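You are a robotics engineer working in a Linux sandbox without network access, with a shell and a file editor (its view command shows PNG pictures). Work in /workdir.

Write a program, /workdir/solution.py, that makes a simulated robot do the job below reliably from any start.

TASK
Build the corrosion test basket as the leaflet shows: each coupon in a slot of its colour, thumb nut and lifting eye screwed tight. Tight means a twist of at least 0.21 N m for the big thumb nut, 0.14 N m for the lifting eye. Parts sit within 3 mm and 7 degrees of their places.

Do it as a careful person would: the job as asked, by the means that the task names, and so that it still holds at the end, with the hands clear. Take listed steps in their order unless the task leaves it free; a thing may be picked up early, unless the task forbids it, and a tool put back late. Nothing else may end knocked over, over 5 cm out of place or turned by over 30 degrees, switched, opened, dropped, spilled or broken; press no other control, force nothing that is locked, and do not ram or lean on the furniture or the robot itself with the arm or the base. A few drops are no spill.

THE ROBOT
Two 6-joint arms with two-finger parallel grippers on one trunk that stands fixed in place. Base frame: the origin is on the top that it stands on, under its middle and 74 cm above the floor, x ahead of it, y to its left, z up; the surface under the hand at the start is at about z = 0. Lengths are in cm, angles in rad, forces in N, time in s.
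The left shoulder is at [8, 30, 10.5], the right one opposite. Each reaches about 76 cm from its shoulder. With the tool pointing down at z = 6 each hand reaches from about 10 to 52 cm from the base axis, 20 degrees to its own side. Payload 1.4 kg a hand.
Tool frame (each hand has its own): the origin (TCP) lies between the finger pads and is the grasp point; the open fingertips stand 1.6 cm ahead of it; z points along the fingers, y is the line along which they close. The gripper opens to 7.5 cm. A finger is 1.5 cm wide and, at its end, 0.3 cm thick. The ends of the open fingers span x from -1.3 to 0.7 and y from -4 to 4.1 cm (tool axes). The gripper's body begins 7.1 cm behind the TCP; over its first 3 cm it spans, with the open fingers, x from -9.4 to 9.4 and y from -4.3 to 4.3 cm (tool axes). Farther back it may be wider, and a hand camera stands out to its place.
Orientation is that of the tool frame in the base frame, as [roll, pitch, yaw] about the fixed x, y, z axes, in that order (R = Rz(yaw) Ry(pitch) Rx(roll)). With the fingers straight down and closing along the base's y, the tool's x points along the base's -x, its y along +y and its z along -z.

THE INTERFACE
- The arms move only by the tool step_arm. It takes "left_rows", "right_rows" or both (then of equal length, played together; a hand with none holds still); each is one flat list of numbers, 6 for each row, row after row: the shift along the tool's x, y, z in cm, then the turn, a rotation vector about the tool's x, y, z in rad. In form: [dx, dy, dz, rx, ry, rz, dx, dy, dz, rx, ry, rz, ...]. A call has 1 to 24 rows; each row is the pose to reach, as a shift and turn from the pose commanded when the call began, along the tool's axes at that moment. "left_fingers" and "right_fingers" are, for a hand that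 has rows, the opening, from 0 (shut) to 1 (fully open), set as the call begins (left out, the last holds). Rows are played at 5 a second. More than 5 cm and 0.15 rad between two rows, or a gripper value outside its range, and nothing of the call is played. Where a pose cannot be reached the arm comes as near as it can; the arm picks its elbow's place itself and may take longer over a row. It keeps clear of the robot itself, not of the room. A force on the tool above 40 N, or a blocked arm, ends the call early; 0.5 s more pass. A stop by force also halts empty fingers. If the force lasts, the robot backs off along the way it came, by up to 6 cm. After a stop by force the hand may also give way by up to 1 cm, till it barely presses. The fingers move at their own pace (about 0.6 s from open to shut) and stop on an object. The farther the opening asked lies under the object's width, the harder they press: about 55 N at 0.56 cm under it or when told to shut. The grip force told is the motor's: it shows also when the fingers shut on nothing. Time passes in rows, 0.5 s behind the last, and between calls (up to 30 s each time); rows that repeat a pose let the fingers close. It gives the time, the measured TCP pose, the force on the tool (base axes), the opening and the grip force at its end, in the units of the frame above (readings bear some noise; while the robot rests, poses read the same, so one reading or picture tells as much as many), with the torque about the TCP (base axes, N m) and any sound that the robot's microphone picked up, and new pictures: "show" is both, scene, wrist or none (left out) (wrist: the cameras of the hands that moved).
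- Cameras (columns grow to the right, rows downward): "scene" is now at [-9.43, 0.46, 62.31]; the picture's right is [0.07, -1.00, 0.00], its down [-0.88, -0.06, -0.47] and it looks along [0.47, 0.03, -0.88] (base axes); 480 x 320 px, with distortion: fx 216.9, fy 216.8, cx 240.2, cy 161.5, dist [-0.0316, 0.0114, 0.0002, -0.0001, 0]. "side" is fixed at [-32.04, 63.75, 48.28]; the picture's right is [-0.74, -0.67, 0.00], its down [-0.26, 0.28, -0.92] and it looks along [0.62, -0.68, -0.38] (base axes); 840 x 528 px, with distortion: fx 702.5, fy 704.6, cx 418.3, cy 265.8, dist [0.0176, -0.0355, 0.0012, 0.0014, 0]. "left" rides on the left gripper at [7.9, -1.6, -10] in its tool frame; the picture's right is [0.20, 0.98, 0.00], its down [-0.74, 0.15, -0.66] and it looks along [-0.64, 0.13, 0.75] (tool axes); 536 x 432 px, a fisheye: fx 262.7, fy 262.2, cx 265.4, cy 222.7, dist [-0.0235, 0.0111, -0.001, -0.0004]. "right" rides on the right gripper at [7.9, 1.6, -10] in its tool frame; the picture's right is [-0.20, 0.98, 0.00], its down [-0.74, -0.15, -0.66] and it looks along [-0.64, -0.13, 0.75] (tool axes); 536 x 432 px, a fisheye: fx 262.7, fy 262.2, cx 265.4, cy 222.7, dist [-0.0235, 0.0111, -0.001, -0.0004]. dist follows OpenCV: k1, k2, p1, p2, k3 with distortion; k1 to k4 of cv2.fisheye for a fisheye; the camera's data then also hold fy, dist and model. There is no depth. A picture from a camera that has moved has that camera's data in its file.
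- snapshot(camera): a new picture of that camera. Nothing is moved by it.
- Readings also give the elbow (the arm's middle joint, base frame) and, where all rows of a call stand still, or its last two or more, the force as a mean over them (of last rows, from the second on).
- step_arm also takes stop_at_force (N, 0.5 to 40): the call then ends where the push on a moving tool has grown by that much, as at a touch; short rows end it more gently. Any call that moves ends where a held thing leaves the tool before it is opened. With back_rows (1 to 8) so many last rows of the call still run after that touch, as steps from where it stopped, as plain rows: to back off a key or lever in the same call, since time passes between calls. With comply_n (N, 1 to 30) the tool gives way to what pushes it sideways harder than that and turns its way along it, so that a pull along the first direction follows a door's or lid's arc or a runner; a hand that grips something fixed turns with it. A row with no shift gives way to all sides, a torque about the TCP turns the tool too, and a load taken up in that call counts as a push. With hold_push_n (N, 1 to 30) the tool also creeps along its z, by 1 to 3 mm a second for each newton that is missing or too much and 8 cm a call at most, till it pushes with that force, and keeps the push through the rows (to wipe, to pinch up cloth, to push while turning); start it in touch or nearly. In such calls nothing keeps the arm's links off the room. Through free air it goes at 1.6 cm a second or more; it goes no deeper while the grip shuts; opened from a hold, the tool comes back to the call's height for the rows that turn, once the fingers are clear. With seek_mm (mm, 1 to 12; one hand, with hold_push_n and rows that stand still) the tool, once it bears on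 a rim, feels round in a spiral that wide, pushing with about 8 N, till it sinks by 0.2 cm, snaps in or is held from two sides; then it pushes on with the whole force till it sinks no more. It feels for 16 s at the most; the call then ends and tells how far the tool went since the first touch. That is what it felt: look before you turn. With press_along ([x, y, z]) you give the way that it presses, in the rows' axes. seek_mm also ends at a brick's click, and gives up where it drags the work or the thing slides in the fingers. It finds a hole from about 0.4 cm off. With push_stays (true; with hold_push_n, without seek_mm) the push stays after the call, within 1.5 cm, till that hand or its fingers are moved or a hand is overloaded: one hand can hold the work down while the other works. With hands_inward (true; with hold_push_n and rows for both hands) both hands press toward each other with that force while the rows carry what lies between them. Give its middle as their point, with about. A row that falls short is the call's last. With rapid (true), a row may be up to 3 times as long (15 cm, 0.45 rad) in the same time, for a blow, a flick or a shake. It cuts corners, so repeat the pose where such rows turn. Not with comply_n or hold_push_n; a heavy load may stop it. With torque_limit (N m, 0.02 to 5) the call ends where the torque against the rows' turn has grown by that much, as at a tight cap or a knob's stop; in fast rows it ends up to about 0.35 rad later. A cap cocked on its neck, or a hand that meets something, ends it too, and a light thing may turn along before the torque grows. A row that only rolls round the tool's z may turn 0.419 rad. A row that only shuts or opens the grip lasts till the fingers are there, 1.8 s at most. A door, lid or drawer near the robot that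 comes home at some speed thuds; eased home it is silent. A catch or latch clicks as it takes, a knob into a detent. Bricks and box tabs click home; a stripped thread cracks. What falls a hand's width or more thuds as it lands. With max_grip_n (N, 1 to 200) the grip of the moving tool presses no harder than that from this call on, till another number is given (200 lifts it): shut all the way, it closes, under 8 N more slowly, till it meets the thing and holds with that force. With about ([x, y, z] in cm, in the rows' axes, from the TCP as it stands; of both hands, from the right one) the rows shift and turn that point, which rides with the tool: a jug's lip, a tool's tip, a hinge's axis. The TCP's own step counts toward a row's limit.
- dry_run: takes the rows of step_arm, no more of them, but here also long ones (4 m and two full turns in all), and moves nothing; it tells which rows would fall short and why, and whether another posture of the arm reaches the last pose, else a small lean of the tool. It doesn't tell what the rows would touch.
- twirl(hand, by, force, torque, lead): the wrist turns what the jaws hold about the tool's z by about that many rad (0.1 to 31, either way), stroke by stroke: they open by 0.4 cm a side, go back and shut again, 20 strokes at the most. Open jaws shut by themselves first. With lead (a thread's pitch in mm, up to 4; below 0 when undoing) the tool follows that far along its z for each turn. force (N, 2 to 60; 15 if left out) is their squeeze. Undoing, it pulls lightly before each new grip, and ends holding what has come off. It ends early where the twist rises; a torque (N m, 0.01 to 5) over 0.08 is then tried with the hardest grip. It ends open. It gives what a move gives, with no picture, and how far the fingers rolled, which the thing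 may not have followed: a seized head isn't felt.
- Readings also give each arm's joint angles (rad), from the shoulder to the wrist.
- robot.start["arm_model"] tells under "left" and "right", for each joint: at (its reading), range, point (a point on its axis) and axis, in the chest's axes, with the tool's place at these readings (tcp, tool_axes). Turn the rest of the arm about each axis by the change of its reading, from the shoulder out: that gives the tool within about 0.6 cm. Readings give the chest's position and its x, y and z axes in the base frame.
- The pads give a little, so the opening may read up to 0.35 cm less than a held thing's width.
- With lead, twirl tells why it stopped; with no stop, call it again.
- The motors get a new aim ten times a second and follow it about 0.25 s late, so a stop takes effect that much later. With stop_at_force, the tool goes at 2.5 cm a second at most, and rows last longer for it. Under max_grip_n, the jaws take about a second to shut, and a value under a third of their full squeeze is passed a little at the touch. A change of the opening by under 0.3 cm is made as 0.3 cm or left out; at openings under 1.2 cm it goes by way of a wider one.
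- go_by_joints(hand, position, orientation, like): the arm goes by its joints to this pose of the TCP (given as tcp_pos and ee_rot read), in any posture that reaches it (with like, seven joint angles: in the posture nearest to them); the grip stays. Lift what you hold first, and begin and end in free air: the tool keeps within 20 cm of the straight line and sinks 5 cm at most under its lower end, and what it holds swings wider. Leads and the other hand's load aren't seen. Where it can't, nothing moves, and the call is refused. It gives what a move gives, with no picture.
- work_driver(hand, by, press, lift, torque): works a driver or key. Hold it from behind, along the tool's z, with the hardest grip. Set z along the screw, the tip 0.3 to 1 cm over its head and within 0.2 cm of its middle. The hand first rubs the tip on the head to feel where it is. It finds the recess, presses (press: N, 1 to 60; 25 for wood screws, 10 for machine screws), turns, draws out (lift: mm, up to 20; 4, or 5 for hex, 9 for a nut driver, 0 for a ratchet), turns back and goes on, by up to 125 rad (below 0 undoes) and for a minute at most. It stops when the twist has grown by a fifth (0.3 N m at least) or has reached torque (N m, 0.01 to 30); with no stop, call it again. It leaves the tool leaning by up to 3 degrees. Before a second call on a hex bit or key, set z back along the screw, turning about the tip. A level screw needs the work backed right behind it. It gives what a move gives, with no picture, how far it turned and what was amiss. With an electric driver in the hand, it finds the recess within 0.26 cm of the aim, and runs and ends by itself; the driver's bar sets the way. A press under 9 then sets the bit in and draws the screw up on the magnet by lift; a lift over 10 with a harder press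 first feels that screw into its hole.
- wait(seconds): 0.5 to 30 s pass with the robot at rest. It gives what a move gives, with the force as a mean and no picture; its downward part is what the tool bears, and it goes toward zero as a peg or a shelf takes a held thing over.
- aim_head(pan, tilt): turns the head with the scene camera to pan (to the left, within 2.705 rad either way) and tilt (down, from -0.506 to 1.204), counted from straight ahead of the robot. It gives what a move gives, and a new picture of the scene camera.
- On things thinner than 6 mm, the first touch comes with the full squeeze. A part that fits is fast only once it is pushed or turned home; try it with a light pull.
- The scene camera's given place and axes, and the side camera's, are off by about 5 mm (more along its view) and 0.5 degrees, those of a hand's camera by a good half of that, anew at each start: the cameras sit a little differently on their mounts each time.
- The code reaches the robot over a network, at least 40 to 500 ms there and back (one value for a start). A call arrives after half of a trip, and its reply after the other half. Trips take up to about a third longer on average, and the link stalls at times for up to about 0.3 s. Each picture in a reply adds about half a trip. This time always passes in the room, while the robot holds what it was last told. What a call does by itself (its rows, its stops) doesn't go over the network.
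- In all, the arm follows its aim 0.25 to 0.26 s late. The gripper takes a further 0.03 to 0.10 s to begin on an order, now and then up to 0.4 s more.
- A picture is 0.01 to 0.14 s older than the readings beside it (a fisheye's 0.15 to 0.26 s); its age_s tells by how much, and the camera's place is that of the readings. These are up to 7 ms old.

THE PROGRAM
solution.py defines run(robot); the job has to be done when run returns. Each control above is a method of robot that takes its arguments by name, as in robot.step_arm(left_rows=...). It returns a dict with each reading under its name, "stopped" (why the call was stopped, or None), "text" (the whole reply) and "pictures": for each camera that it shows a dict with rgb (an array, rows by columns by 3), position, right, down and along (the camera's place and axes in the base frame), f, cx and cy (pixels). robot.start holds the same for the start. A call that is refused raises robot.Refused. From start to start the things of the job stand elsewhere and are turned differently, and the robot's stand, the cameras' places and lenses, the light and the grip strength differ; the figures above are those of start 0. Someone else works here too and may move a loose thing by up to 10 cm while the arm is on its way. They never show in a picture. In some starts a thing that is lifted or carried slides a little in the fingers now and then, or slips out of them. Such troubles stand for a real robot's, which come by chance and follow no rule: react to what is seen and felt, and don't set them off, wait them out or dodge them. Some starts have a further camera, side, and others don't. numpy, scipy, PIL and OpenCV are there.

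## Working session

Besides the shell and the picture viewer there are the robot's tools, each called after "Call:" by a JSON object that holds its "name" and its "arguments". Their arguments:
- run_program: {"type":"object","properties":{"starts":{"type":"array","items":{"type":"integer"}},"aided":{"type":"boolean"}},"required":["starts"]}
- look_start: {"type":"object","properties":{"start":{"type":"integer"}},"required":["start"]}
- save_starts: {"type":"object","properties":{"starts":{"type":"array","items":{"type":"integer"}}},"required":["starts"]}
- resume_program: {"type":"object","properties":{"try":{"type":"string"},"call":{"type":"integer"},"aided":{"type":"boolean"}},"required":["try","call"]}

Start 0 reads:
time_s: 0.0
left_tcp_pos: [39.94, 29.46, 11.04]
left_ee_rot: [-3.131, -0.002, -3.138]
left_ft_force: [0.9, 0.5, -0.2]
left_wrist_torque: [-0.01, 0.03, 0.0]
left_finger_gap: 7.49
left_grasp_force: 0.0
left_joint angles: [0.009, 0.436, 0.0, 1.349, 1.358, 1.56, 0.012]
left_elbow: [19.17, 29.88, 34.42]
right_tcp_pos: [39.8, -29.5, 12.03]
right_ee_rot: [3.133, -0.025, 3.138]
right_ft_force: [0.4, -0.4, -0.1]
right_wrist_torque: [-0.02, 0.02, -0.02]
right_finger_gap: 7.49
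right_grasp_force: 0.1
right_joint angles: [0.009, 0.456, 0.0, 1.286, 1.424, 1.562, 0.012]
right_elbow: [19.6, -29.88, 34.2]
chest position: [0.0, -0.01, 10.5]
chest axes: [[1.0, 0.0, 0.0], [0.0, 1.0, 0.0], [0.0, 0.0, 1.0]]
head pan, tilt: [0.07, 1.084]
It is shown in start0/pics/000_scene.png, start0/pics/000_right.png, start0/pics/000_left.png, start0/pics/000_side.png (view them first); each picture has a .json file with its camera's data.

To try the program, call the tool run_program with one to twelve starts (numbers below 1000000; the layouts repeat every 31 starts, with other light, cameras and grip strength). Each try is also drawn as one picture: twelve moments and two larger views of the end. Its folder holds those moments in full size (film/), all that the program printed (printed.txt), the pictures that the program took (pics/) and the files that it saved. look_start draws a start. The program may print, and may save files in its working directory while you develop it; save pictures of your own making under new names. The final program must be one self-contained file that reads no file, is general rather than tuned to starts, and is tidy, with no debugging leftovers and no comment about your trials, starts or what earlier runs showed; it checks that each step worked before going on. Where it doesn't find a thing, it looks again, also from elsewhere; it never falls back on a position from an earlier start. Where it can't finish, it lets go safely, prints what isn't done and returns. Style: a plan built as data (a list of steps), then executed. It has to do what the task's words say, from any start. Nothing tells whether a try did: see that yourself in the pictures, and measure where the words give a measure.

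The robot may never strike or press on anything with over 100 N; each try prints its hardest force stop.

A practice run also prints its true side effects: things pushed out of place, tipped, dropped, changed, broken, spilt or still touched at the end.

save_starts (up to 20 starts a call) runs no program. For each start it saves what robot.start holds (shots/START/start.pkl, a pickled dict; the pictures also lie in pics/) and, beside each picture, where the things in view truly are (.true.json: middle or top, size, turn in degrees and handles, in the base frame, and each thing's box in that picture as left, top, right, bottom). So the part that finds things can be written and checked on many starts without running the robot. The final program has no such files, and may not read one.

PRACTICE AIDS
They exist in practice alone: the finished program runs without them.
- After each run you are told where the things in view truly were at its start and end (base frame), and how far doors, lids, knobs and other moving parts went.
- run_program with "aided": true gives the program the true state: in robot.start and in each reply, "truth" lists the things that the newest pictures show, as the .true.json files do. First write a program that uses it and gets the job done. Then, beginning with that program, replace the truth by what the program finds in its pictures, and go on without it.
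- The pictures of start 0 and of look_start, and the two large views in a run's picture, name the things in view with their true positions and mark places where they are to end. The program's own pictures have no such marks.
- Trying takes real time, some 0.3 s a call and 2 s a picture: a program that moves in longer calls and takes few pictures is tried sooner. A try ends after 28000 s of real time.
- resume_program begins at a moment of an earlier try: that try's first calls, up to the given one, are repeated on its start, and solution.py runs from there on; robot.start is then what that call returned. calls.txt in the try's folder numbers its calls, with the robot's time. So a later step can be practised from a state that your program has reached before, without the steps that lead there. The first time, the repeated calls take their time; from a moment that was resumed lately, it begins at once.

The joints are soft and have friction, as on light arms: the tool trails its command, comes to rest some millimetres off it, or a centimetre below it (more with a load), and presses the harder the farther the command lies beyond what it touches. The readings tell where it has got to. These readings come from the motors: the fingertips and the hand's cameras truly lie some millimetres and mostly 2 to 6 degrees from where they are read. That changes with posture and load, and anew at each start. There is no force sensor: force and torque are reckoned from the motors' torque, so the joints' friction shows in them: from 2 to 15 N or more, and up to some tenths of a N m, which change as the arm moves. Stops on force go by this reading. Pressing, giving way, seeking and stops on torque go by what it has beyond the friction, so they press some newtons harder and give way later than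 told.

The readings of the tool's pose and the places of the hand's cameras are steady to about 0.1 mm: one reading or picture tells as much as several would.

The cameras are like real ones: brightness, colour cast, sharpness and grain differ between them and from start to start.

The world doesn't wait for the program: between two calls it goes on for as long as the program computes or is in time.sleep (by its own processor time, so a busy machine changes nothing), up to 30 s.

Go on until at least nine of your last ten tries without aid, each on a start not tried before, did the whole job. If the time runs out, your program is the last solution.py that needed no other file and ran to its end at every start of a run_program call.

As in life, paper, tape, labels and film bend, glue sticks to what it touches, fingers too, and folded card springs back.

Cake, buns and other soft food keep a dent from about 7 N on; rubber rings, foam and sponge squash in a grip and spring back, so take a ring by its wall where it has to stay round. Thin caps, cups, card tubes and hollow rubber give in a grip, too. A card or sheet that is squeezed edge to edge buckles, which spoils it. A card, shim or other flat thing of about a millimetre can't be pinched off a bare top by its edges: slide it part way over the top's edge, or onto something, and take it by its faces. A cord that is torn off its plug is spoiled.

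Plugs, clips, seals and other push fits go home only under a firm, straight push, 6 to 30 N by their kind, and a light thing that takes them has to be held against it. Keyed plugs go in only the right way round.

```bash
cd /workdir; ls -laR . | head -60; for f in start0/pics/*.json; do echo $f; cat $f; echo; done; nproc; free -g; python3 -c "import cv2, scipy, numpy, PIL; print(cv2.__version__, scipy.__version__, numpy.__version__, PIL.__version__)"; python3 --version
```

```text
.:
total 16
drwxr-xr-x  4 agent agent 4096 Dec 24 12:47 .
drwxr-xr-x 22 root  root  4096 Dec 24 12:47 ..
drwxr-xr-x  2 agent agent 4096 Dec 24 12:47 pics
drwxr-xr-x  3 agent agent 4096 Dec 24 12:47 start0

./pics:
total 8
drwxr-xr-x 2 agent agent 4096 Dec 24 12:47 .
drwxr-xr-x 4 agent agent 4096 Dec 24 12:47 ..

./start0:
total 12
drwxr-xr-x 3 agent agent 4096 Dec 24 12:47 .
drwxr-xr-x 4 agent agent 4096 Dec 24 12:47 ..
drwxr-xr-x 2 agent agent 4096 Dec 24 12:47 pics

./start0/pics:
total 1448
drwxr-xr-x 2 agent agent   4096 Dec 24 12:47 .
drwxr-xr-x 3 agent agent   4096 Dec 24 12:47 ..
-rw-r--r-- 1 agent agent    272 Jan  1  1970 000_left.json
-rw-r--r-- 1 agent agent 316551 Jan  1  1970 000_left.png
-rw-r--r-- 1 agent agent    271 Jan  1  1970 000_right.json
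-rw-r--r-- 1 agent agent 272223 Jan  1  1970 000_right.png
-rw-r--r-- 1 agent agent    272 Jan  1  1970 000_scene.json
-rw-r--r-- 1 agent agent 259550 Jan  1  1970 000_scene.png
-rw-r--r-- 1 agent agent    274 Jan  1  1970 000_side.json
-rw-r--r-- 1 agent agent 598907 Jan  1  1970 000_side.png
start0/pics/000_left.json
{"position": [32.08, 27.94, 21.15], "right": [-0.2038, 0.9789, -0.0115], "down": [0.7399, 0.1617, 0.653], "along": [0.6411, 0.1246, -0.7572], "f": 262.7, "cx": 265.4, "cy": 222.7, "fy": 262.2, "dist": [-0.0235, 0.0111, -0.001, -0.0004], "model": "fisheye", "age_s": 0.197}
start0/pics/000_right.json
{"position": [32.07, -27.91, 22.28], "right": [0.2086, 0.978, 0.0018], "down": [0.754, -0.162, 0.6367], "along": [0.6229, -0.1315, -0.7712], "f": 262.7, "cx": 265.4, "cy": 222.7, "fy": 262.2, "dist": [-0.0235, 0.0111, -0.001, -0.0004], "model": "fisheye", "age_s": 0.224}
start0/pics/000_scene.json
{"position": [-9.43, 0.46, 62.31], "right": [0.0701, -0.9975, 0.0], "down": [-0.8815, -0.062, -0.4681], "along": [0.4669, 0.0328, -0.8837], "f": 216.9, "cx": 240.2, "cy": 161.5, "fy": 216.8, "dist": [-0.0316, 0.0114, 0.0002, -0.0001, 0], "model": "radial", "age_s": 0.049}
start0/pics/000_side.json
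{"position": [-32.04, 63.75, 48.28], "right": [-0.7409, -0.6716, 0.0], "down": [-0.2566, 0.2831, -0.9241], "along": [0.6207, -0.6847, -0.382], "f": 702.5, "cx": 418.3, "cy": 265.8, "fy": 704.6, "dist": [0.0176, -0.0355, 0.0012, 0.0014, 0], "model": "radial", "age_s": 0.071}
2
               total        used        free      shared  buff/cache   available
Mem:               3           0           3           0           0           3
Swap:              0           0           0
4.12.0 1.16.1 2.3.5 12.3.0
Python 3.13.15
```

View /workdir/start0/pics/000_scene.png

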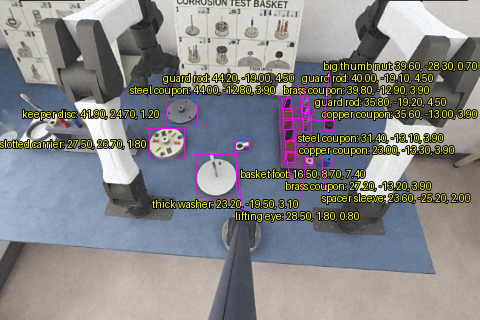

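View /workdir/start0/pics/000_right.png

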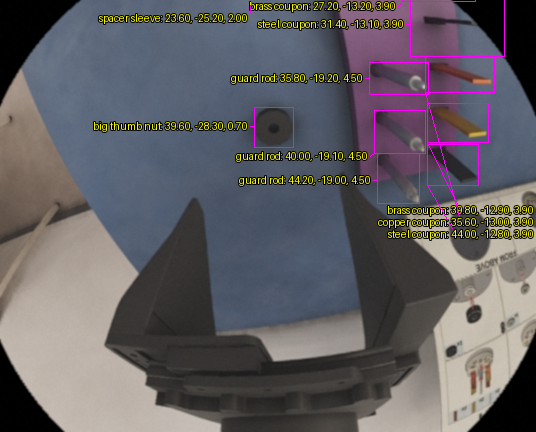

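View /workdir/start0/pics/000_left.png

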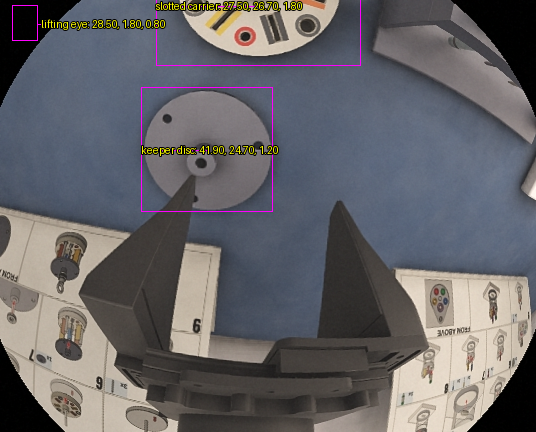

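View /workdir/start0/pics/000_side.png

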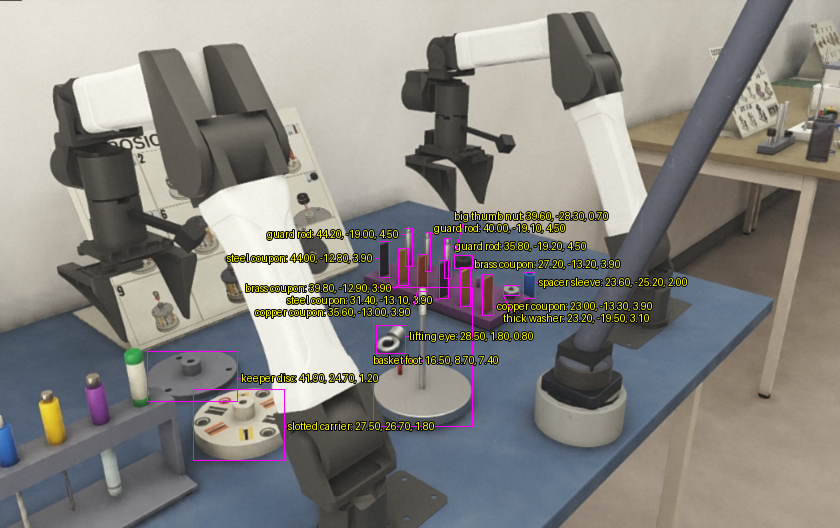

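Call:
{"name": "save_starts", "arguments": {"starts": [0,1,2,3,4,5,6,7,8,9,10,11,12,13,14,15,16,17,18,19]}}

```text
shots/0: start.pkl, pics/000_scene.true.json, pics/000_right.true.json, pics/000_left.true.json, pics/000_side.true.json
shots/1: start.pkl, pics/000_scene.true.json, pics/000_right.true.json, pics/000_left.true.json, pics/000_side.true.json
shots/2: start.pkl, pics/000_scene.true.json, pics/000_right.true.json, pics/000_left.true.json, pics/000_side.true.json
shots/3: start.pkl, pics/000_scene.true.json, pics/000_right.true.json, pics/000_left.true.json, pics/000_side.true.json
shots/4: start.pkl, pics/000_scene.true.json, pics/000_right.true.json, pics/000_left.true.json, pics/000_side.true.json
shots/5: start.pkl, pics/000_scene.true.json, pics/000_right.true.json, pics/000_left.true.json, pics/000_side.true.json
shots/6: start.pkl, pics/000_scene.true.json, pics/000_right.true.json, pics/000_left.true.json, pics/000_side.true.json
shots/7: start.pkl, pics/000_scene.true.json, pics/000_right.true.json, pics/000_left.true.json, pics/000_side.true.json
shots/8: start.pkl, pics/000_scene.true.json, pics/000_right.true.json, pics/000_left.true.json, pics/000_side.true.json
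shots/9: start.pkl, pics/000_scene.true.json, pics/000_right.true.json, pics/000_left.true.json, pics/000_side.true.json
shots/10: start.pkl, pics/000_scene.true.json, pics/000_right.true.json, pics/000_left.true.json, pics/000_side.true.json
shots/11: start.pkl, pics/000_scene.true.json, pics/000_right.true.json, pics/000_left.true.json, pics/000_side.true.json
shots/12: start.pkl, pics/000_scene.true.json, pics/000_right.true.json, pics/000_left.true.json, pics/000_side.true.json
start 13: the simulator could not run this start; take another
shots/14: start.pkl, pics/000_scene.true.json, pics/000_right.true.json, pics/000_left.true.json, pics/000_side.true.json
shots/15: start.pkl, pics/000_scene.true.json, pics/000_right.true.json, pics/000_left.true.json, pics/000_side.true.json
shots/16: start.pkl, pics/000_scene.true.json, pics/000_right.true.json, pics/000_left.true.json, pics/000_side.true.json
shots/17: start.pkl, pics/000_scene.true.json, pics/000_right.true.json, pics/000_left.true.json, pics/000_side.true.json
shots/18: start.pkl, pics/000_scene.true.json, pics/000_right.true.json, pics/000_left.true.json, pics/000_side.true.json
shots/19: start.pkl, pics/000_scene.true.json, pics/000_right.true.json, pics/000_left.true.json, pics/000_side.true.json
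```

Call:
{"name": "look_start", "arguments": {"start": 1}}

```text
time_s: 0.0
left_tcp_pos: [39.48, 29.53, 12.03]
left_ee_rot: [-3.135, -0.023, -3.14]
left_ft_force: [1.0, 0.3, 0.0]
left_wrist_torque: [-0.05, -0.04, -0.02]
left_finger_gap: 7.49
left_grasp_force: 0.0
left_joint angles: [0.009, 0.438, 0.0, 1.311, 1.414, 1.564, 0.012]
left_elbow: [19.2, 29.89, 34.4]
right_tcp_pos: [39.53, -29.52, 12.54]
right_ee_rot: [3.131, -0.03, 3.142]
right_ft_force: [-0.7, -0.1, 0.6]
right_wrist_torque: [0.01, -0.01, 0.03]
right_finger_gap: 7.49
right_grasp_force: 0.0
right_joint angles: [0.007, 0.452, 0.0, 1.272, 1.447, 1.56, 0.009]
right_elbow: [19.51, -29.92, 34.3]
chest position: [0.0, 0.02, 10.5]
chest axes: [[1.0, 0.0, 0.0], [0.0, 1.0, 0.0], [0.0, 0.0, 1.0]]
head pan, tilt: [0.204, 1.042]
pictures: runs/002_start1/pics/000_scene.png, runs/002_start1/pics/000_right.png, runs/002_start1/pics/000_left.png, runs/002_start1/pics/000_side.png
```

```bash
cd /workdir; ls -R shots/0 runs; cat shots/0/pics/000_scene.true.json | python3 -m json.tool | head -300; python3 -c "
import pickle
s=pickle.load(open('shots/0/start.pkl','rb'))
for k,v in s.items():
    if k=='pictures':
        for c,p in v.items(): print(c,{a:(b if a!='rgb' else b.shape) for a,b in p.items()})
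    else: print(k,repr(v))
"
```

```text
runs:
002_start1

runs/002_start1:
pics

runs/002_start1/pics:
000_left.json
000_left.png
000_right.json
000_right.png
000_scene.json
000_scene.png
000_side.json
000_side.png

shots/0:
pics
start.pkl

shots/0/pics:
000_left.json
000_left.png
000_left.true.json
000_right.json
000_right.png
000_right.true.json
000_scene.json
000_scene.png
000_scene.true.json
000_side.json
000_side.png
000_side.true.json
{
    "time_s": 0.0,
    "things": [
        {
            "name": "basket foot",
            "centre": [
                16.5,
                8.7,
                7.4
            ],
            "size": [
                12.0,
                12.0,
                14.8
            ],
            "yaw": 83.0,
            "tilt": 0,
            "foot_top_z": [
                0.0,
                14.8
            ],
            "box": [
                196,
                154,
                236,
                197
            ]
        },
        {
            "name": "slotted carrier",
            "centre": [
                27.5,
                26.7,
                1.8
            ],
            "size": [
                11.2,
                11.2,
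                3.6
            ],
            "yaw": 87.0,
            "tilt": 0,
            "foot_top_z": [
                0.0,
                3.6
            ],
            "box": [
                149,
                128,
                184,
                159
            ]
        },
        {
            "name": "keeper disc",
            "centre": [
                41.9,
                24.7,
                1.2
            ],
            "size": [
                11.2,
                11.2,
                2.4
            ],
            "yaw": -100.0,
            "tilt": 0,
            "foot_top_z": [
                0.0,
                2.4
            ],
            "box": [
                166,
                99,
                197,
                125
            ]
        },
        {
            "name": "copper coupon",
            "centre": [
                23.0,
                -13.3,
                3.9
            ],
            "size": [
                2.0,
                0.3,
                7.0
            ],
            "yaw": -89.0,
            "tilt": 0,
            "foot_top_z": [
                0.4,
                7.4
            ],
            "box": [
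                285,
                152,
                295,
                162
            ]
        },
        {
            "name": "brass coupon",
            "centre": [
                39.8,
                -12.9,
                3.9
            ],
            "size": [
                2.0,
                0.3,
                7.0
            ],
            "yaw": -89.0,
            "tilt": 0,
            "foot_top_z": [
                0.4,
                7.4
            ],
            "box": [
                283,
                108,
                292,
                120
            ]
        },
        {
            "name": "steel coupon",
            "centre": [
                31.4,
                -13.1,
                3.9
            ],
            "size": [
                2.0,
                0.3,
                7.0
            ],
            "yaw": -89.0,
            "tilt": 0,
            "foot_top_z": [
                0.4,
                7.4
            ],
            "box": [
                284,
                129,
                294,
                140
            ]
        },
        {
            "name": "copper coupon",
            "centre": [
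                35.6,
                -13.0,
                3.9
            ],
            "size": [
                2.0,
                0.3,
                7.0
            ],
            "yaw": -89.0,
            "tilt": 0,
            "foot_top_z": [
                0.4,
                7.4
            ],
            "box": [
                283,
                118,
                293,
                129
            ]
        },
        {
            "name": "brass coupon",
            "centre": [
                27.2,
                -13.2,
                3.9
            ],
            "size": [
                2.0,
                0.3,
                7.0
            ],
            "yaw": -89.0,
            "tilt": 0,
            "foot_top_z": [
                0.4,
                7.4
            ],
            "box": [
                285,
                140,
                295,
                151
            ]
        },
        {
            "name": "steel coupon",
            "centre": [
                44.0,
                -12.8,
                3.9
            ],
            "size": [
                2.0,
                0.3,
                7.0
            ],
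            "yaw": -89.0,
            "tilt": 0,
            "foot_top_z": [
                0.4,
                7.4
            ],
            "box": [
                282,
                98,
                291,
                111
            ]
        },
        {
            "name": "guard rod",
            "centre": [
                35.8,
                -19.2,
                4.5
            ],
            "size": [
                1.0,
                1.0,
                8.1
            ],
            "yaw": -89.0,
            "tilt": 0,
            "foot_top_z": [
                0.4,
                8.5
            ],
            "box": [
                303,
                117,
                311,
                131
            ]
        },
        {
            "name": "guard rod",
            "centre": [
                40.0,
                -19.1,
                4.5
            ],
            "size": [
                1.0,
                1.0,
                8.1
            ],
            "yaw": -89.0,
            "tilt": 0,
            "foot_top_z": [
                0.4,
                8.5
            ],
            "box": [
                302,
                106,
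                309,
                121
            ]
        },
        {
            "name": "guard rod",
            "centre": [
                44.2,
                -19.0,
                4.5
            ],
            "size": [
                1.0,
                1.0,
                8.1
            ],
            "yaw": -89.0,
            "tilt": 0,
            "foot_top_z": [
                0.4,
                8.5
            ],
            "box": [
                301,
                97,
                308,
stopped None
text 'time_s: 0.0\nleft_tcp_pos: [39.94, 29.46, 11.04]\nleft_ee_rot: [-3.131, -0.002, -3.138]\nleft_ft_force: [0.9, 0.5, -0.2]\nleft_wrist_torque: [-0.01, 0.03, 0.0]\nleft_finger_gap: 7.49\nleft_grasp_force: 0.0\nleft_joint angles: [0.009, 0.436, 0.0, 1.349, 1.358, 1.56, 0.012]\nleft_elbow: [19.17, 29.88, 34.42]\nright_tcp_pos: [39.8, -29.5, 12.03]\nright_ee_rot: [3.133, -0.025, 3.138]\nright_ft_force: [0.4, -0.4, -0.1]\nright_wrist_torque: [-0.02, 0.02, -0.02]\nright_finger_gap: 7.49\nright_grasp_force: 0.1\nright_joint angles: [0.009, 0.456, 0.0, 1.286, 1.424, 1.562, 0.012]\nright_elbow: [19.6, -29.88, 34.2]\nchest position: [0.0, -0.01, 10.5]\nchest axes: [[1.0, 0.0, 0.0], [0.0, 1.0, 0.0], [0.0, 0.0, 1.0]]\nhead pan, tilt: [0.07, 1.084]'
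time_s 0.0
left_tcp_pos [39.94, 29.46, 11.04]
left_ee_rot [-3.131, -0.002, -3.138]
left_ft_force [0.9, 0.5, -0.2]
left_wrist_torque [-0.01, 0.03, 0.0]
left_finger_gap 7.49
left_grasp_force 0.0
left_joint angles [0.009, 0.436, 0.0, 1.349, 1.358, 1.56, 0.012]
left_elbow [19.17, 29.88, 34.42]
right_tcp_pos [39.8, -29.5, 12.03]
right_ee_rot [3.133, -0.025, 3.138]
right_ft_force [0.4, -0.4, -0.1]
right_wrist_torque [-0.02, 0.02, -0.02]
right_finger_gap 7.49
right_grasp_force 0.1
right_joint angles [0.009, 0.456, 0.0, 1.286, 1.424, 1.562, 0.012]
right_elbow [19.6, -29.88, 34.2]
chest position [0.0, -0.01, 10.5]
chest axes [[1.0, 0.0, 0.0], [0.0, 1.0, 0.0], [0.0, 0.0, 1.0]]
head pan, tilt [0.07, 1.084]
scene {'position': array([-9.43,  0.46, 62.31]), 'right': array([ 0.0701, -0.9975,  0.    ]), 'down': array([-0.8815, -0.062 , -0.4681]), 'along': array([ 0.4669,  0.0328, -0.8837]), 'f': 216.9, 'cx': 240.2, 'cy': 161.5, 'fy': 216.8, 'dist': array([-0.0316,  0.0114,  0.0002, -0.0001,  0.    ]), 'model': 'radial', 'age_s': 0.049, 'rgb': (320, 480, 3)}
right {'position': array([ 32.07, -27.91,  22.28]), 'right': array([0.2086, 0.978 , 0.0018]), 'down': array([ 0.754 , -0.162 ,  0.6367]), 'along': array([ 0.6229, -0.1315, -0.7712]), 'f': 262.7, 'cx': 265.4, 'cy': 222.7, 'fy': 262.2, 'dist': array([-0.0235,  0.0111, -0.001 , -0.0004]), 'model': 'fisheye', 'age_s': 0.224, 'rgb': (432, 536, 3)}
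left {'position': array([32.08, 27.94, 21.15]), 'right': array([-0.2038,  0.9789, -0.0115]), 'down': array([0.7399, 0.1617, 0.653 ]), 'along': array([ 0.6411,  0.1246, -0.7572]), 'f': 262.7, 'cx': 265.4, 'cy': 222.7, 'fy': 262.2, 'dist': array([-0.0235,  0.0111, -0.001 , -0.0004]), 'model': 'fisheye', 'age_s': 0.197, 'rgb': (432, 536, 3)}
side {'position': array([-32.04,  63.75,  48.28]), 'right': array([-0.7409, -0.6716,  0.    ]), 'down': array([-0.2566,  0.2831, -0.9241]), 'along': array([ 0.6207, -0.6847, -0.382 ]), 'f': 702.5, 'cx': 418.3, 'cy': 265.8, 'fy': 704.6, 'dist': array([ 0.0176, -0.0355,  0.0012,  0.0014,  0.    ]), 'model': 'radial', 'age_s': 0.071, 'rgb': (528, 840, 3)}
arm_model {'left': {'at': [0.0089, 0.43633, 0.0, 1.34862, 1.35752, 1.56015, 0.01187], 'range': [[-2.58309, 3.01942], [-1.53589, 2.05949], [0.0, 0.0], [0.03491, 3.05433], [-1.53589, 1.53589], [0.03491, 3.10669], [-2.05949, 2.05949]], 'point': [[6.0, 30.0, -4.09], [8.0, 29.98, 0.0], [8.0, 29.98, 0.0], [19.16, 29.88, 23.93], [44.37, 29.66, 24.59], [48.31, 29.62, 17.18], [44.36, 29.62, 13.66]], 'axis': [[0.0, 0.0, -1.0], [0.0089, 1.0, 0.0], [0.0, 0.0, 0.0], [0.0089, 1.0, 0.0], [0.0089, 1.0, 0.0], [1.0, -0.0089, -0.0009], [0.001, 0.0107, 0.9999]], 'slides': [False, False, False, False, False, False, False], 'tcp': [39.95, 29.47, 0.56], 'tool_axes': [[-1.0, -0.003, 0.001], [-0.0031, 0.9999, -0.0107], [-0.001, -0.0107, -0.9999]]}, 'right': {'at': [0.00838, 0.45536, 0.0, 1.28631, 1.42367, 1.56172, 0.01204], 'range': [[-2.58309, 3.01942], [-1.53589, 2.05949], [0.0, 0.0], [0.03491, 3.05433], [-1.53589, 1.53589], [0.03491, 3.10669], [-2.05949, 2.05949]], 'point': [[6.0, -30.0, -4.09], [8.0, -29.98, 0.0], [8.0, -29.98, 0.0], [19.61, -29.88, 23.71], [44.77, -29.67, 25.46], [48.55, -29.64, 17.97], [44.51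, -29.64, 14.53]], 'axis': [[0.0, 0.0, 1.0], [-0.0084, 1.0, 0.0], [0.0, 0.0, 0.0], [-0.0084, 1.0, 0.0], [-0.0084, 1.0, 0.0], [-0.9997, -0.0084, 0.0237], [-0.0238, 0.0089, -0.9997]], 'slides': [False, False, False, False, False, False, False], 'tcp': [39.8, -29.51, 1.54], 'tool_axes': [[-0.9997, 0.0037, 0.0238], [0.0039, 1.0, 0.0088], [-0.0238, 0.0089, -0.9997]]}}
```

View /workdir/runs/002_start1/pics/000_scene.png

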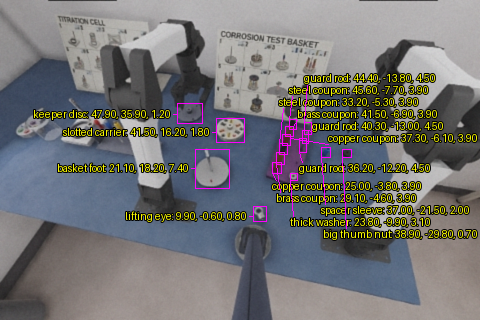

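View /workdir/runs/002_start1/pics/000_side.png

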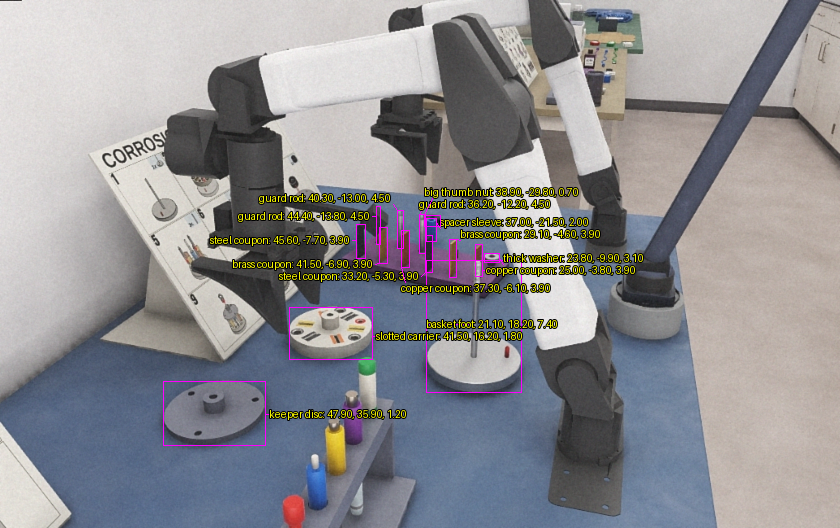

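Call:
{"name": "save_starts", "arguments": {"starts": [20,21,22,23,24,25,26,27,28,29,30,44,31,32,33,34]}}

```text
shots/20: start.pkl, pics/000_scene.true.json, pics/000_right.true.json, pics/000_left.true.json, pics/000_side.true.json
shots/21: start.pkl, pics/000_scene.true.json, pics/000_right.true.json, pics/000_left.true.json, pics/000_side.true.json
shots/22: start.pkl, pics/000_scene.true.json, pics/000_right.true.json, pics/000_left.true.json, pics/000_side.true.json
shots/23: start.pkl, pics/000_scene.true.json, pics/000_right.true.json, pics/000_left.true.json, pics/000_side.true.json
shots/24: start.pkl, pics/000_scene.true.json, pics/000_right.true.json, pics/000_left.true.json, pics/000_side.true.json
shots/25: start.pkl, pics/000_scene.true.json, pics/000_right.true.json, pics/000_left.true.json, pics/000_side.true.json
shots/26: start.pkl, pics/000_scene.true.json, pics/000_right.true.json, pics/000_left.true.json, pics/000_side.true.json
shots/27: start.pkl, pics/000_scene.true.json, pics/000_right.true.json, pics/000_left.true.json, pics/000_side.true.json
shots/28: start.pkl, pics/000_scene.true.json, pics/000_right.true.json, pics/000_left.true.json, pics/000_side.true.json
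shots/29: start.pkl, pics/000_scene.true.json, pics/000_right.true.json, pics/000_left.true.json, pics/000_side.true.json
shots/30: start.pkl, pics/000_scene.true.json, pics/000_right.true.json, pics/000_left.true.json, pics/000_side.true.json
shots/44: start.pkl, pics/000_scene.true.json, pics/000_right.true.json, pics/000_left.true.json, pics/000_side.true.json
shots/31: start.pkl, pics/000_scene.true.json, pics/000_right.true.json, pics/000_left.true.json, pics/000_side.true.json
shots/32: start.pkl, pics/000_scene.true.json, pics/000_right.true.json, pics/000_left.true.json, pics/000_side.true.json
shots/33: start.pkl, pics/000_scene.true.json, pics/000_right.true.json, pics/000_left.true.json, pics/000_side.true.json
shots/34: start.pkl, pics/000_scene.true.json, pics/000_right.true.json, pics/000_left.true.json, pics/000_side.true.json
```

```bash
cd /workdir; python3 - <<'E'
import json,glob,os
for s in [0,1]:
    T={}
    for f in glob.glob(f'shots/{s}/pics/*.true.json'):
        d=json.load(open(f))
        print({k:v for k,v in d.items() if k!='things'})
        for t in d['things']:
            T[(t['name'],tuple(t['centre']))]={k:v for k,v in t.items() if k!='box'}
    for t in T.values(): print(t)
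E
```

```text
{'time_s': 0.0}
{'time_s': 0.0}
{'time_s': 0.0}
{'time_s': 0.0}
{'name': 'basket foot', 'centre': [16.5, 8.7, 7.4], 'size': [12.0, 12.0, 14.8], 'yaw': 83.0, 'tilt': 0, 'foot_top_z': [0.0, 14.8]}
{'name': 'slotted carrier', 'centre': [27.5, 26.7, 1.8], 'size': [11.2, 11.2, 3.6], 'yaw': 87.0, 'tilt': 0, 'foot_top_z': [0.0, 3.6]}
{'name': 'keeper disc', 'centre': [41.9, 24.7, 1.2], 'size': [11.2, 11.2, 2.4], 'yaw': -100.0, 'tilt': 0, 'foot_top_z': [0.0, 2.4]}
{'name': 'copper coupon', 'centre': [23.0, -13.3, 3.9], 'size': [2.0, 0.3, 7.0], 'yaw': -89.0, 'tilt': 0, 'foot_top_z': [0.4, 7.4]}
{'name': 'brass coupon', 'centre': [39.8, -12.9, 3.9], 'size': [2.0, 0.3, 7.0], 'yaw': -89.0, 'tilt': 0, 'foot_top_z': [0.4, 7.4]}
{'name': 'steel coupon', 'centre': [31.4, -13.1, 3.9], 'size': [2.0, 0.3, 7.0], 'yaw': -89.0, 'tilt': 0, 'foot_top_z': [0.4, 7.4]}
{'name': 'copper coupon', 'centre': [35.6, -13.0, 3.9], 'size': [2.0, 0.3, 7.0], 'yaw': -89.0, 'tilt': 0, 'foot_top_z': [0.4, 7.4]}
{'name': 'brass coupon', 'centre': [27.2, -13.2, 3.9], 'size': [2.0, 0.3, 7.0], 'yaw': -89.0, 'tilt': 0, 'foot_top_z': [0.4, 7.4]}
{'name': 'steel coupon', 'centre': [44.0, -12.8, 3.9], 'size': [2.0, 0.3, 7.0], 'yaw': -89.0, 'tilt': 0, 'foot_top_z': [0.4, 7.4]}
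{'name': 'guard rod', 'centre': [35.8, -19.2, 4.5], 'size': [1.0, 1.0, 8.1], 'yaw': -89.0, 'tilt': 0, 'foot_top_z': [0.4, 8.5]}
{'name': 'guard rod', 'centre': [40.0, -19.1, 4.5], 'size': [1.0, 1.0, 8.1], 'yaw': -89.0, 'tilt': 0, 'foot_top_z': [0.4, 8.5]}
{'name': 'guard rod', 'centre': [44.2, -19.0, 4.5], 'size': [1.0, 1.0, 8.1], 'yaw': -89.0, 'tilt': 0, 'foot_top_z': [0.4, 8.5]}
{'name': 'spacer sleeve', 'centre': [23.6, -25.2, 2.0], 'size': [1.8, 1.8, 4.0], 'yaw': 103.0, 'tilt': 0, 'foot_top_z': [0.0, 4.0]}
{'name': 'thick washer', 'centre': [23.2, -19.5, 3.1], 'size': [2.5, 2.5, 0.5], 'yaw': -89.0, 'tilt': 0, 'foot_top_z': [2.8, 3.3]}
{'name': 'big thumb nut', 'centre': [39.6, -28.3, 0.7], 'size': [3.2, 3.2, 1.3], 'yaw': 125.0, 'tilt': 0, 'foot_top_z': [0.0, 1.3]}
{'name': 'lifting eye', 'centre': [28.5, 1.8, 0.8], 'size': [3.5, 2.1, 4.8], 'yaw': -168.0, 'tilt': 104, 'foot_top_z': [-0.7, 2.4]}
{'time_s': 0.0}
{'time_s': 0.0}
{'time_s': 0.0}
{'time_s': 0.0}
{'name': 'basket foot', 'centre': [21.1, 18.2, 7.4], 'size': [12.0, 12.0, 14.8], 'yaw': -76.0, 'tilt': 0, 'foot_top_z': [0.0, 14.8]}
{'name': 'slotted carrier', 'centre': [41.5, 16.2, 1.8], 'size': [11.2, 11.2, 3.6], 'yaw': -55.0, 'tilt': 0, 'foot_top_z': [0.0, 3.6]}
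{'name': 'keeper disc', 'centre': [47.9, 35.9, 1.2], 'size': [11.2, 11.2, 2.4], 'yaw': 127.0, 'tilt': 0, 'foot_top_z': [0.0, 2.4]}
{'name': 'copper coupon', 'centre': [25.0, -3.8, 3.9], 'size': [2.0, 0.3, 7.0], 'yaw': -101.0, 'tilt': 0, 'foot_top_z': [0.4, 7.4]}
{'name': 'brass coupon', 'centre': [41.5, -6.9, 3.9], 'size': [2.0, 0.3, 7.0], 'yaw': -101.0, 'tilt': 0, 'foot_top_z': [0.4, 7.4]}
{'name': 'steel coupon', 'centre': [33.2, -5.3, 3.9], 'size': [2.0, 0.3, 7.0], 'yaw': -101.0, 'tilt': 0, 'foot_top_z': [0.4, 7.4]}
{'name': 'copper coupon', 'centre': [37.3, -6.1, 3.9], 'size': [2.0, 0.3, 7.0], 'yaw': -101.0, 'tilt': 0, 'foot_top_z': [0.4, 7.4]}
{'name': 'brass coupon', 'centre': [29.1, -4.6, 3.9], 'size': [2.0, 0.3, 7.0], 'yaw': -101.0, 'tilt': 0, 'foot_top_z': [0.4, 7.4]}
{'name': 'steel coupon', 'centre': [45.6, -7.7, 3.9], 'size': [2.0, 0.3, 7.0], 'yaw': -101.0, 'tilt': 0, 'foot_top_z': [0.4, 7.4]}
{'name': 'guard rod', 'centre': [36.2, -12.2, 4.5], 'size': [1.0, 1.0, 8.1], 'yaw': -101.0, 'tilt': 0, 'foot_top_z': [0.4, 8.5]}
{'name': 'guard rod', 'centre': [40.3, -13.0, 4.5], 'size': [1.0, 1.0, 8.1], 'yaw': -101.0, 'tilt': 0, 'foot_top_z': [0.4, 8.5]}
{'name': 'guard rod', 'centre': [44.4, -13.8, 4.5], 'size': [1.0, 1.0, 8.1], 'yaw': -101.0, 'tilt': 0, 'foot_top_z': [0.4, 8.5]}
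{'name': 'spacer sleeve', 'centre': [37.0, -21.5, 2.0], 'size': [1.8, 1.8, 4.0], 'yaw': -148.0, 'tilt': 0, 'foot_top_z': [0.0, 4.0]}
{'name': 'thick washer', 'centre': [23.8, -9.9, 3.1], 'size': [2.5, 2.5, 0.5], 'yaw': -101.0, 'tilt': 0, 'foot_top_z': [2.8, 3.3]}
{'name': 'big thumb nut', 'centre': [38.9, -29.8, 0.7], 'size': [3.2, 3.2, 1.3], 'yaw': -137.0, 'tilt': 0, 'foot_top_z': [0.0, 1.3]}
{'name': 'lifting eye', 'centre': [9.9, -0.6, 0.8], 'size': [3.5, 2.1, 4.8], 'yaw': 122.0, 'tilt': 104, 'foot_top_z': [-0.7, 2.4]}
```

```bash
cd /workdir; mkdir -p tools scratch; cat > tools/tab.py <<'E'
import json,glob,os,pickle
import numpy as np
def truth(s):
    T={}
    for f in glob.glob(f'/workdir/shots/{s}/pics/*.true.json'):
        d=json.load(open(f))
        for t in d['things']:
            T[(t['name'],tuple(t['centre']))]={k:v for k,v in t.items() if k!='box'}
    return list(T.values())
if __name__=='__main__':
  for s in sorted(int(x) for x in os.listdir('/workdir/shots')):
    T=truth(s)
    if not T: continue
    def g(n):
        l=[t for t in T if t['name']==n]
        return ' '.join(f"({t['centre'][0]:5.1f},{t['centre'][1]:5.1f}|{t['yaw']:4.0f})" for t in l[:1]) or '      none        '
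    cp=sorted([t for t in T if 'coupon' in t['name']],key=lambda t:t['centre'][0])
    st=pickle.load(open(f'/workdir/shots/{s}/start.pkl','rb'))
    print(f'{s:2d}','F',g('basket foot'),'C',g('slotted carrier'),'K',g('keeper disc'),'S',g('spacer sleeve'),'N',g('big thumb nut'),'E',g('lifting eye'),'W',g('thick washer'),''.join(t['name'][0] for t in cp),len(T),len(st['pictures']))
E
python3 tools/tab.py
```

```text
 0 F ( 16.5,  8.7|  83) C ( 27.5, 26.7|  87) K ( 41.9, 24.7|-100) S ( 23.6,-25.2| 103) N ( 39.6,-28.3| 125) E ( 28.5,  1.8|-168) W ( 23.2,-19.5| -89) cbscbs 16 4
 1 F ( 21.1, 18.2| -76) C ( 41.5, 16.2| -55) K ( 47.9, 35.9| 127) S ( 37.0,-21.5|-148) N ( 38.9,-29.8|-137) E (  9.9, -0.6| 122) W ( 23.8, -9.9|-101) cbscbs 16 4
 2 F ( 43.4,  4.0|  70) C ( 25.3, 33.2|  -2) K ( 38.5, 33.0|-179) S ( 33.1, 12.0|-122) N ( 17.0, 17.6|-173) E ( 26.4, 19.0| -17) W ( 20.7,-16.0| -85) cbscbs 16 4
 3 F ( 25.1, -2.0|  87) C ( 20.8, 18.8|-108) K ( 40.1, 25.0|  38) S ( 48.1,  4.7| -55) N ( 44.6, -5.8| -91) E ( 35.5,-34.6| -84) W ( 20.3,-23.1| -86) cbscbs 16 4
 4 F ( 22.8, -2.5| 101) C ( 10.5, 14.7|-101) K ( 35.5, 18.8|-167) S ( 49.0,-31.1|-115) N ( 17.2,-24.9| -39) E ( 43.1, -6.8| 171) W ( 25.7,-24.7| -93) cbscbs 16 4
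 5 F ( 22.0,  9.7| 177) C ( 23.8, 29.4| 120) K ( 43.3, 32.2| -77) S ( 16.9, -7.2|-116) N ( 36.3, 11.4|  60) E ( 18.8,-12.8|  -1) W ( 27.7,-14.4| -90) cbscbs 16 4
 6 F ( 11.6, 11.1|-179) C ( 22.5, 27.3| -85) K ( 39.5, 24.0|  73) S ( 21.5,  0.3|  26) N ( 44.6, 12.0|-178) E ( 44.7,-24.2|  -5) W ( 24.0,-12.5| -93) cbscbs 16 4
 7 F ( 25.0,  2.0| 177) C ( 18.4, 19.9| 110) K ( 39.5, 11.8|   5) S ( 18.9,-10.4| 125) N ( 36.6,  0.9|  57) E ( 29.4, 13.2|-167) W ( 24.6,-16.7| -89) cbscbs 16 4
 8 F ( 25.6, 16.1| -91) C ( 25.1, 32.1|  70) K ( 41.4,  5.4|  77) S ( 27.6,  0.3| -85) N ( 39.1, 28.3| 166) E ( 16.5,  5.4| -70) W ( 13.3,-13.0|-114) cbscbs 16 4
 9 F ( 33.9,  2.0|  85) C ( 14.5, 13.7|-170) K ( 34.6, 20.6| -94) S ( 44.1,-25.9| -62) N ( 28.6,-29.1|  87) E (  1.4, -9.4|-137) W ( 18.7,-18.7| -90) cbscbs 16 4
10 F ( 28.6, 21.0| -97) C ( 24.8, 38.2| 125) K ( 43.7, 25.1|  -6) S ( 15.1, 15.3|-111) N ( 15.0, 11.7|-177) E ( 50.9,-13.3|  15) W ( 19.1, -2.2|-108) cbscbs 16 4
11 F ( 36.6,  0.0| 110) C ( 18.5,  9.8|  75) K ( 40.7, 25.2|-149) S ( 14.2,-10.5|  99) N ( 21.1, -7.9|   2) E ( 13.5,-21.5|  97) W ( 26.1,-20.0| -93) cbscbs 16 4
12 F ( 22.6, -7.3|-151) C ( 13.2, 12.5|  73) K ( 37.4,  9.8|-154) S ( 32.0,-38.3|  25) N ( 34.6, -4.1|  -4) E (  9.8,-13.7| -70) W ( 24.3,-33.7| -90) cbscbs 16 4
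14 F ( 31.0,  3.2| 107) C ( 12.2, 13.8| 121) K ( 36.4, 20.0| -93) S ( 20.0, -0.7| 115) N (  8.8, -2.4|   0) E ( 46.5,-25.9|-171) W ( 24.8,-16.7| -89) cbscbs 16 4
15 F ( 20.0,  8.5|  93) C ( 21.9, 30.3|-107) K ( 37.7, 18.9| -87) S ( 17.9,-11.8| -92) N (  8.3, -2.5|-176) E ( 12.4, 18.5|-100) W ( 24.8,-11.9| -80) cbscbs 16 4
16 F ( 19.4,-10.4|-172) C ( 12.9, 10.4|-171) K ( 36.1,  3.7|-106) S ( 53.7,-33.0|  73) N ( 16.0,-30.1| -97) E ( 37.0,-13.8| -56) W ( 26.0,-35.9| -84) cbscbs 16 4
17 F ( 15.2,  7.3|-159) C ( 37.9, 14.4|  -5) K ( 41.5, 37.5| 171) S ( 20.3, -7.9|  43) N (  6.1,-12.0|-110) E ( 37.4, -0.5|-111) W ( 25.9,-14.7|-107) cbscbs 16 4
18 F ( 14.4,  4.9|-147) C ( 22.4, 29.1| 115) K ( 38.0, 28.8| 168) S ( 14.1, -6.9| -74) N ( 27.0,  3.5|  55) E ( 36.1, -1.4|-128) W ( 21.0,-17.4| -85) cbscbs 16 4
19 F ( 39.8, 26.1|  13) C ( 13.0, 11.6|-163) K ( 41.4,  4.1|-170) S ( 32.7,-20.3|  22) N ( 26.1, 10.9| -75) E ( 19.0, -1.0|-143) W ( 26.1,-14.0| -89) cbscbs 16 4
20 F ( 36.7, 15.1|  73) C ( 18.2, 31.2|  89) K ( 48.9, 33.5| 131) S ( 28.1,-22.6|-156) N ( 31.5,  3.1| 129) E ( 22.6,  1.7|  57) W ( 16.9,-13.6| -87) cbscbs 16 4
21 F ( 25.5,  1.8| -77) C ( 17.9, 17.8|  82) K ( 39.9, 21.0|   1) S ( 17.6, -8.7| -90) N ( 45.8, -1.0|  35) E ( 38.0, -5.5| -30) W ( 18.6,-21.8|-118) cbscbs 16 4
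22 F ( 13.1, 11.7|  86) C ( 35.2, 18.5| -91) K ( 17.7, 33.2|   2) S ( 47.4,-19.1|  16) N ( 28.7,  8.0|  79) E ( 49.2,-23.9|  93) W ( 22.0,-13.0| -90) cbscbs 16 4
23 F ( 21.8, 14.6| -36) C ( 20.0, 32.6|-176) K ( 40.7, 24.1|-165) S ( 34.6, 10.5| -26) N ( 17.7,-20.1|  66) E ( 45.8,-24.9| -81) W ( 21.8, -7.0|-107) cbscbs 16 4
24 F ( 17.5, 10.8| -80) C ( 24.8, 30.1| 121) K ( 40.4, 20.5| -89) S ( 54.4,-14.0| 140) N ( 28.5,  5.6| 169) E ( 44.8, 36.5|  68) W ( 16.9,-17.2| -64) cbscbs 16 4
25 F ( 17.1, 11.0|  84) C ( 21.7, 29.2| 111) K ( 38.8, 30.3|  10) S ( 18.3,-14.5| 155) N ( 30.1, 15.7| -17) E ( 34.8,  5.9| -62) W ( 25.4, -8.2| -96) cbscbs 16 4
26 F ( 22.5, 20.1| -96) C ( 27.7, 41.0|  17) K ( 39.0, 25.3|-110) S ( 45.1,  9.2| -73) N ( 53.0, -6.1|-137) E ( 22.8,-11.3|  74) W ( 24.3, -3.7| -90) cbscbs 16 4
27 F ( 23.0, 14.0| 170) C ( 22.0, 30.1|-155) K ( 41.4, 31.0| -35) S ( 38.7, 12.2|   2) N ( 39.8,  6.9|  80) E ( 39.8, 18.2|  38) W ( 12.9, -9.8|-101) cbscbs 16 4
28 F ( 27.8,  6.6|-163) C ( 23.6, 29.8| 104) K ( 43.4, 22.7| 172) S ( 47.6,  4.5| -77) N ( 28.3, 18.1| 104) E ( 11.3,  0.2|  44) W ( 24.9,-17.1| -86) cbscbs 16 4
29 F ( 36.6, 10.3|-120) C ( 14.9, 13.4|-128) K ( 34.9, 28.2| 132) S ( 49.2,  3.6| 158) N ( 54.1,-15.4| -30) E (  6.5, -6.7|-168) W ( 24.8,-19.6| -74) cbscbs 16 4
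30 F ( 37.6,  9.8| 114) C ( 16.7, 10.8|-127) K ( 39.5, 37.3| 180) S ( 53.2,-12.8|  25) N ( 35.6,-22.1|-179) E ( 41.0, -1.4| -77) W ( 24.3,-13.7| -90) cbscbs 16 4
31 F ( 16.5,  8.7|  83) C ( 27.5, 26.7|  87) K ( 41.9, 24.7|-100) S ( 23.6,-25.2| 103) N ( 39.6,-28.3| 125) E ( 28.5,  1.8|-168) W ( 23.2,-19.5| -89) cbscbs 16 4
32 F ( 21.1, 18.2| -76) C ( 41.5, 16.2| -55) K ( 47.9, 35.9| 127) S ( 37.0,-21.5|-148) N ( 38.9,-29.8|-137) E (  9.9, -0.6| 122) W ( 23.8, -9.9|-101) cbscbs 16 4
33 F ( 43.4,  4.0|  70) C ( 25.3, 33.2|  -2) K ( 38.5, 33.0|-179) S ( 33.1, 12.0|-122) N ( 17.0, 17.6|-173) E ( 26.4, 19.0| -17) W ( 20.7,-16.0| -85) cbscbs 16 4
34 F ( 25.1, -2.0|  87) C ( 20.8, 18.8|-108) K ( 40.1, 25.0|  38) S ( 48.1,  4.7| -55) N ( 44.6, -5.8| -91) E ( 35.5,-34.6| -84) W ( 20.3,-23.1| -86) cbscbs 16 4
44 F ( 22.7, -3.2|  96) C ( 19.7, 16.9|  48) K ( 43.3, 26.8|  59) S ( 37.7,-13.1| 169) N ( 15.2,-18.0| -34) E ( 38.0,  4.2|-133) W ( 23.6,-24.4|-101) cbscbs 16 4
```

```bash
cd /workdir; python3 - <<'E'
from PIL import Image
import os
ss=[0,1,2,3,4,5,6,7,8,9,10,11]
W=Image.new('RGB',(480*4,320*3))
for i,s in enumerate(ss):
    W.paste(Image.open(f'shots/{s}/pics/000_scene.png'),(480*(i%4),320*(i//4)))
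W.save('scratch/m.png')
E
```

```text
(no output)
```

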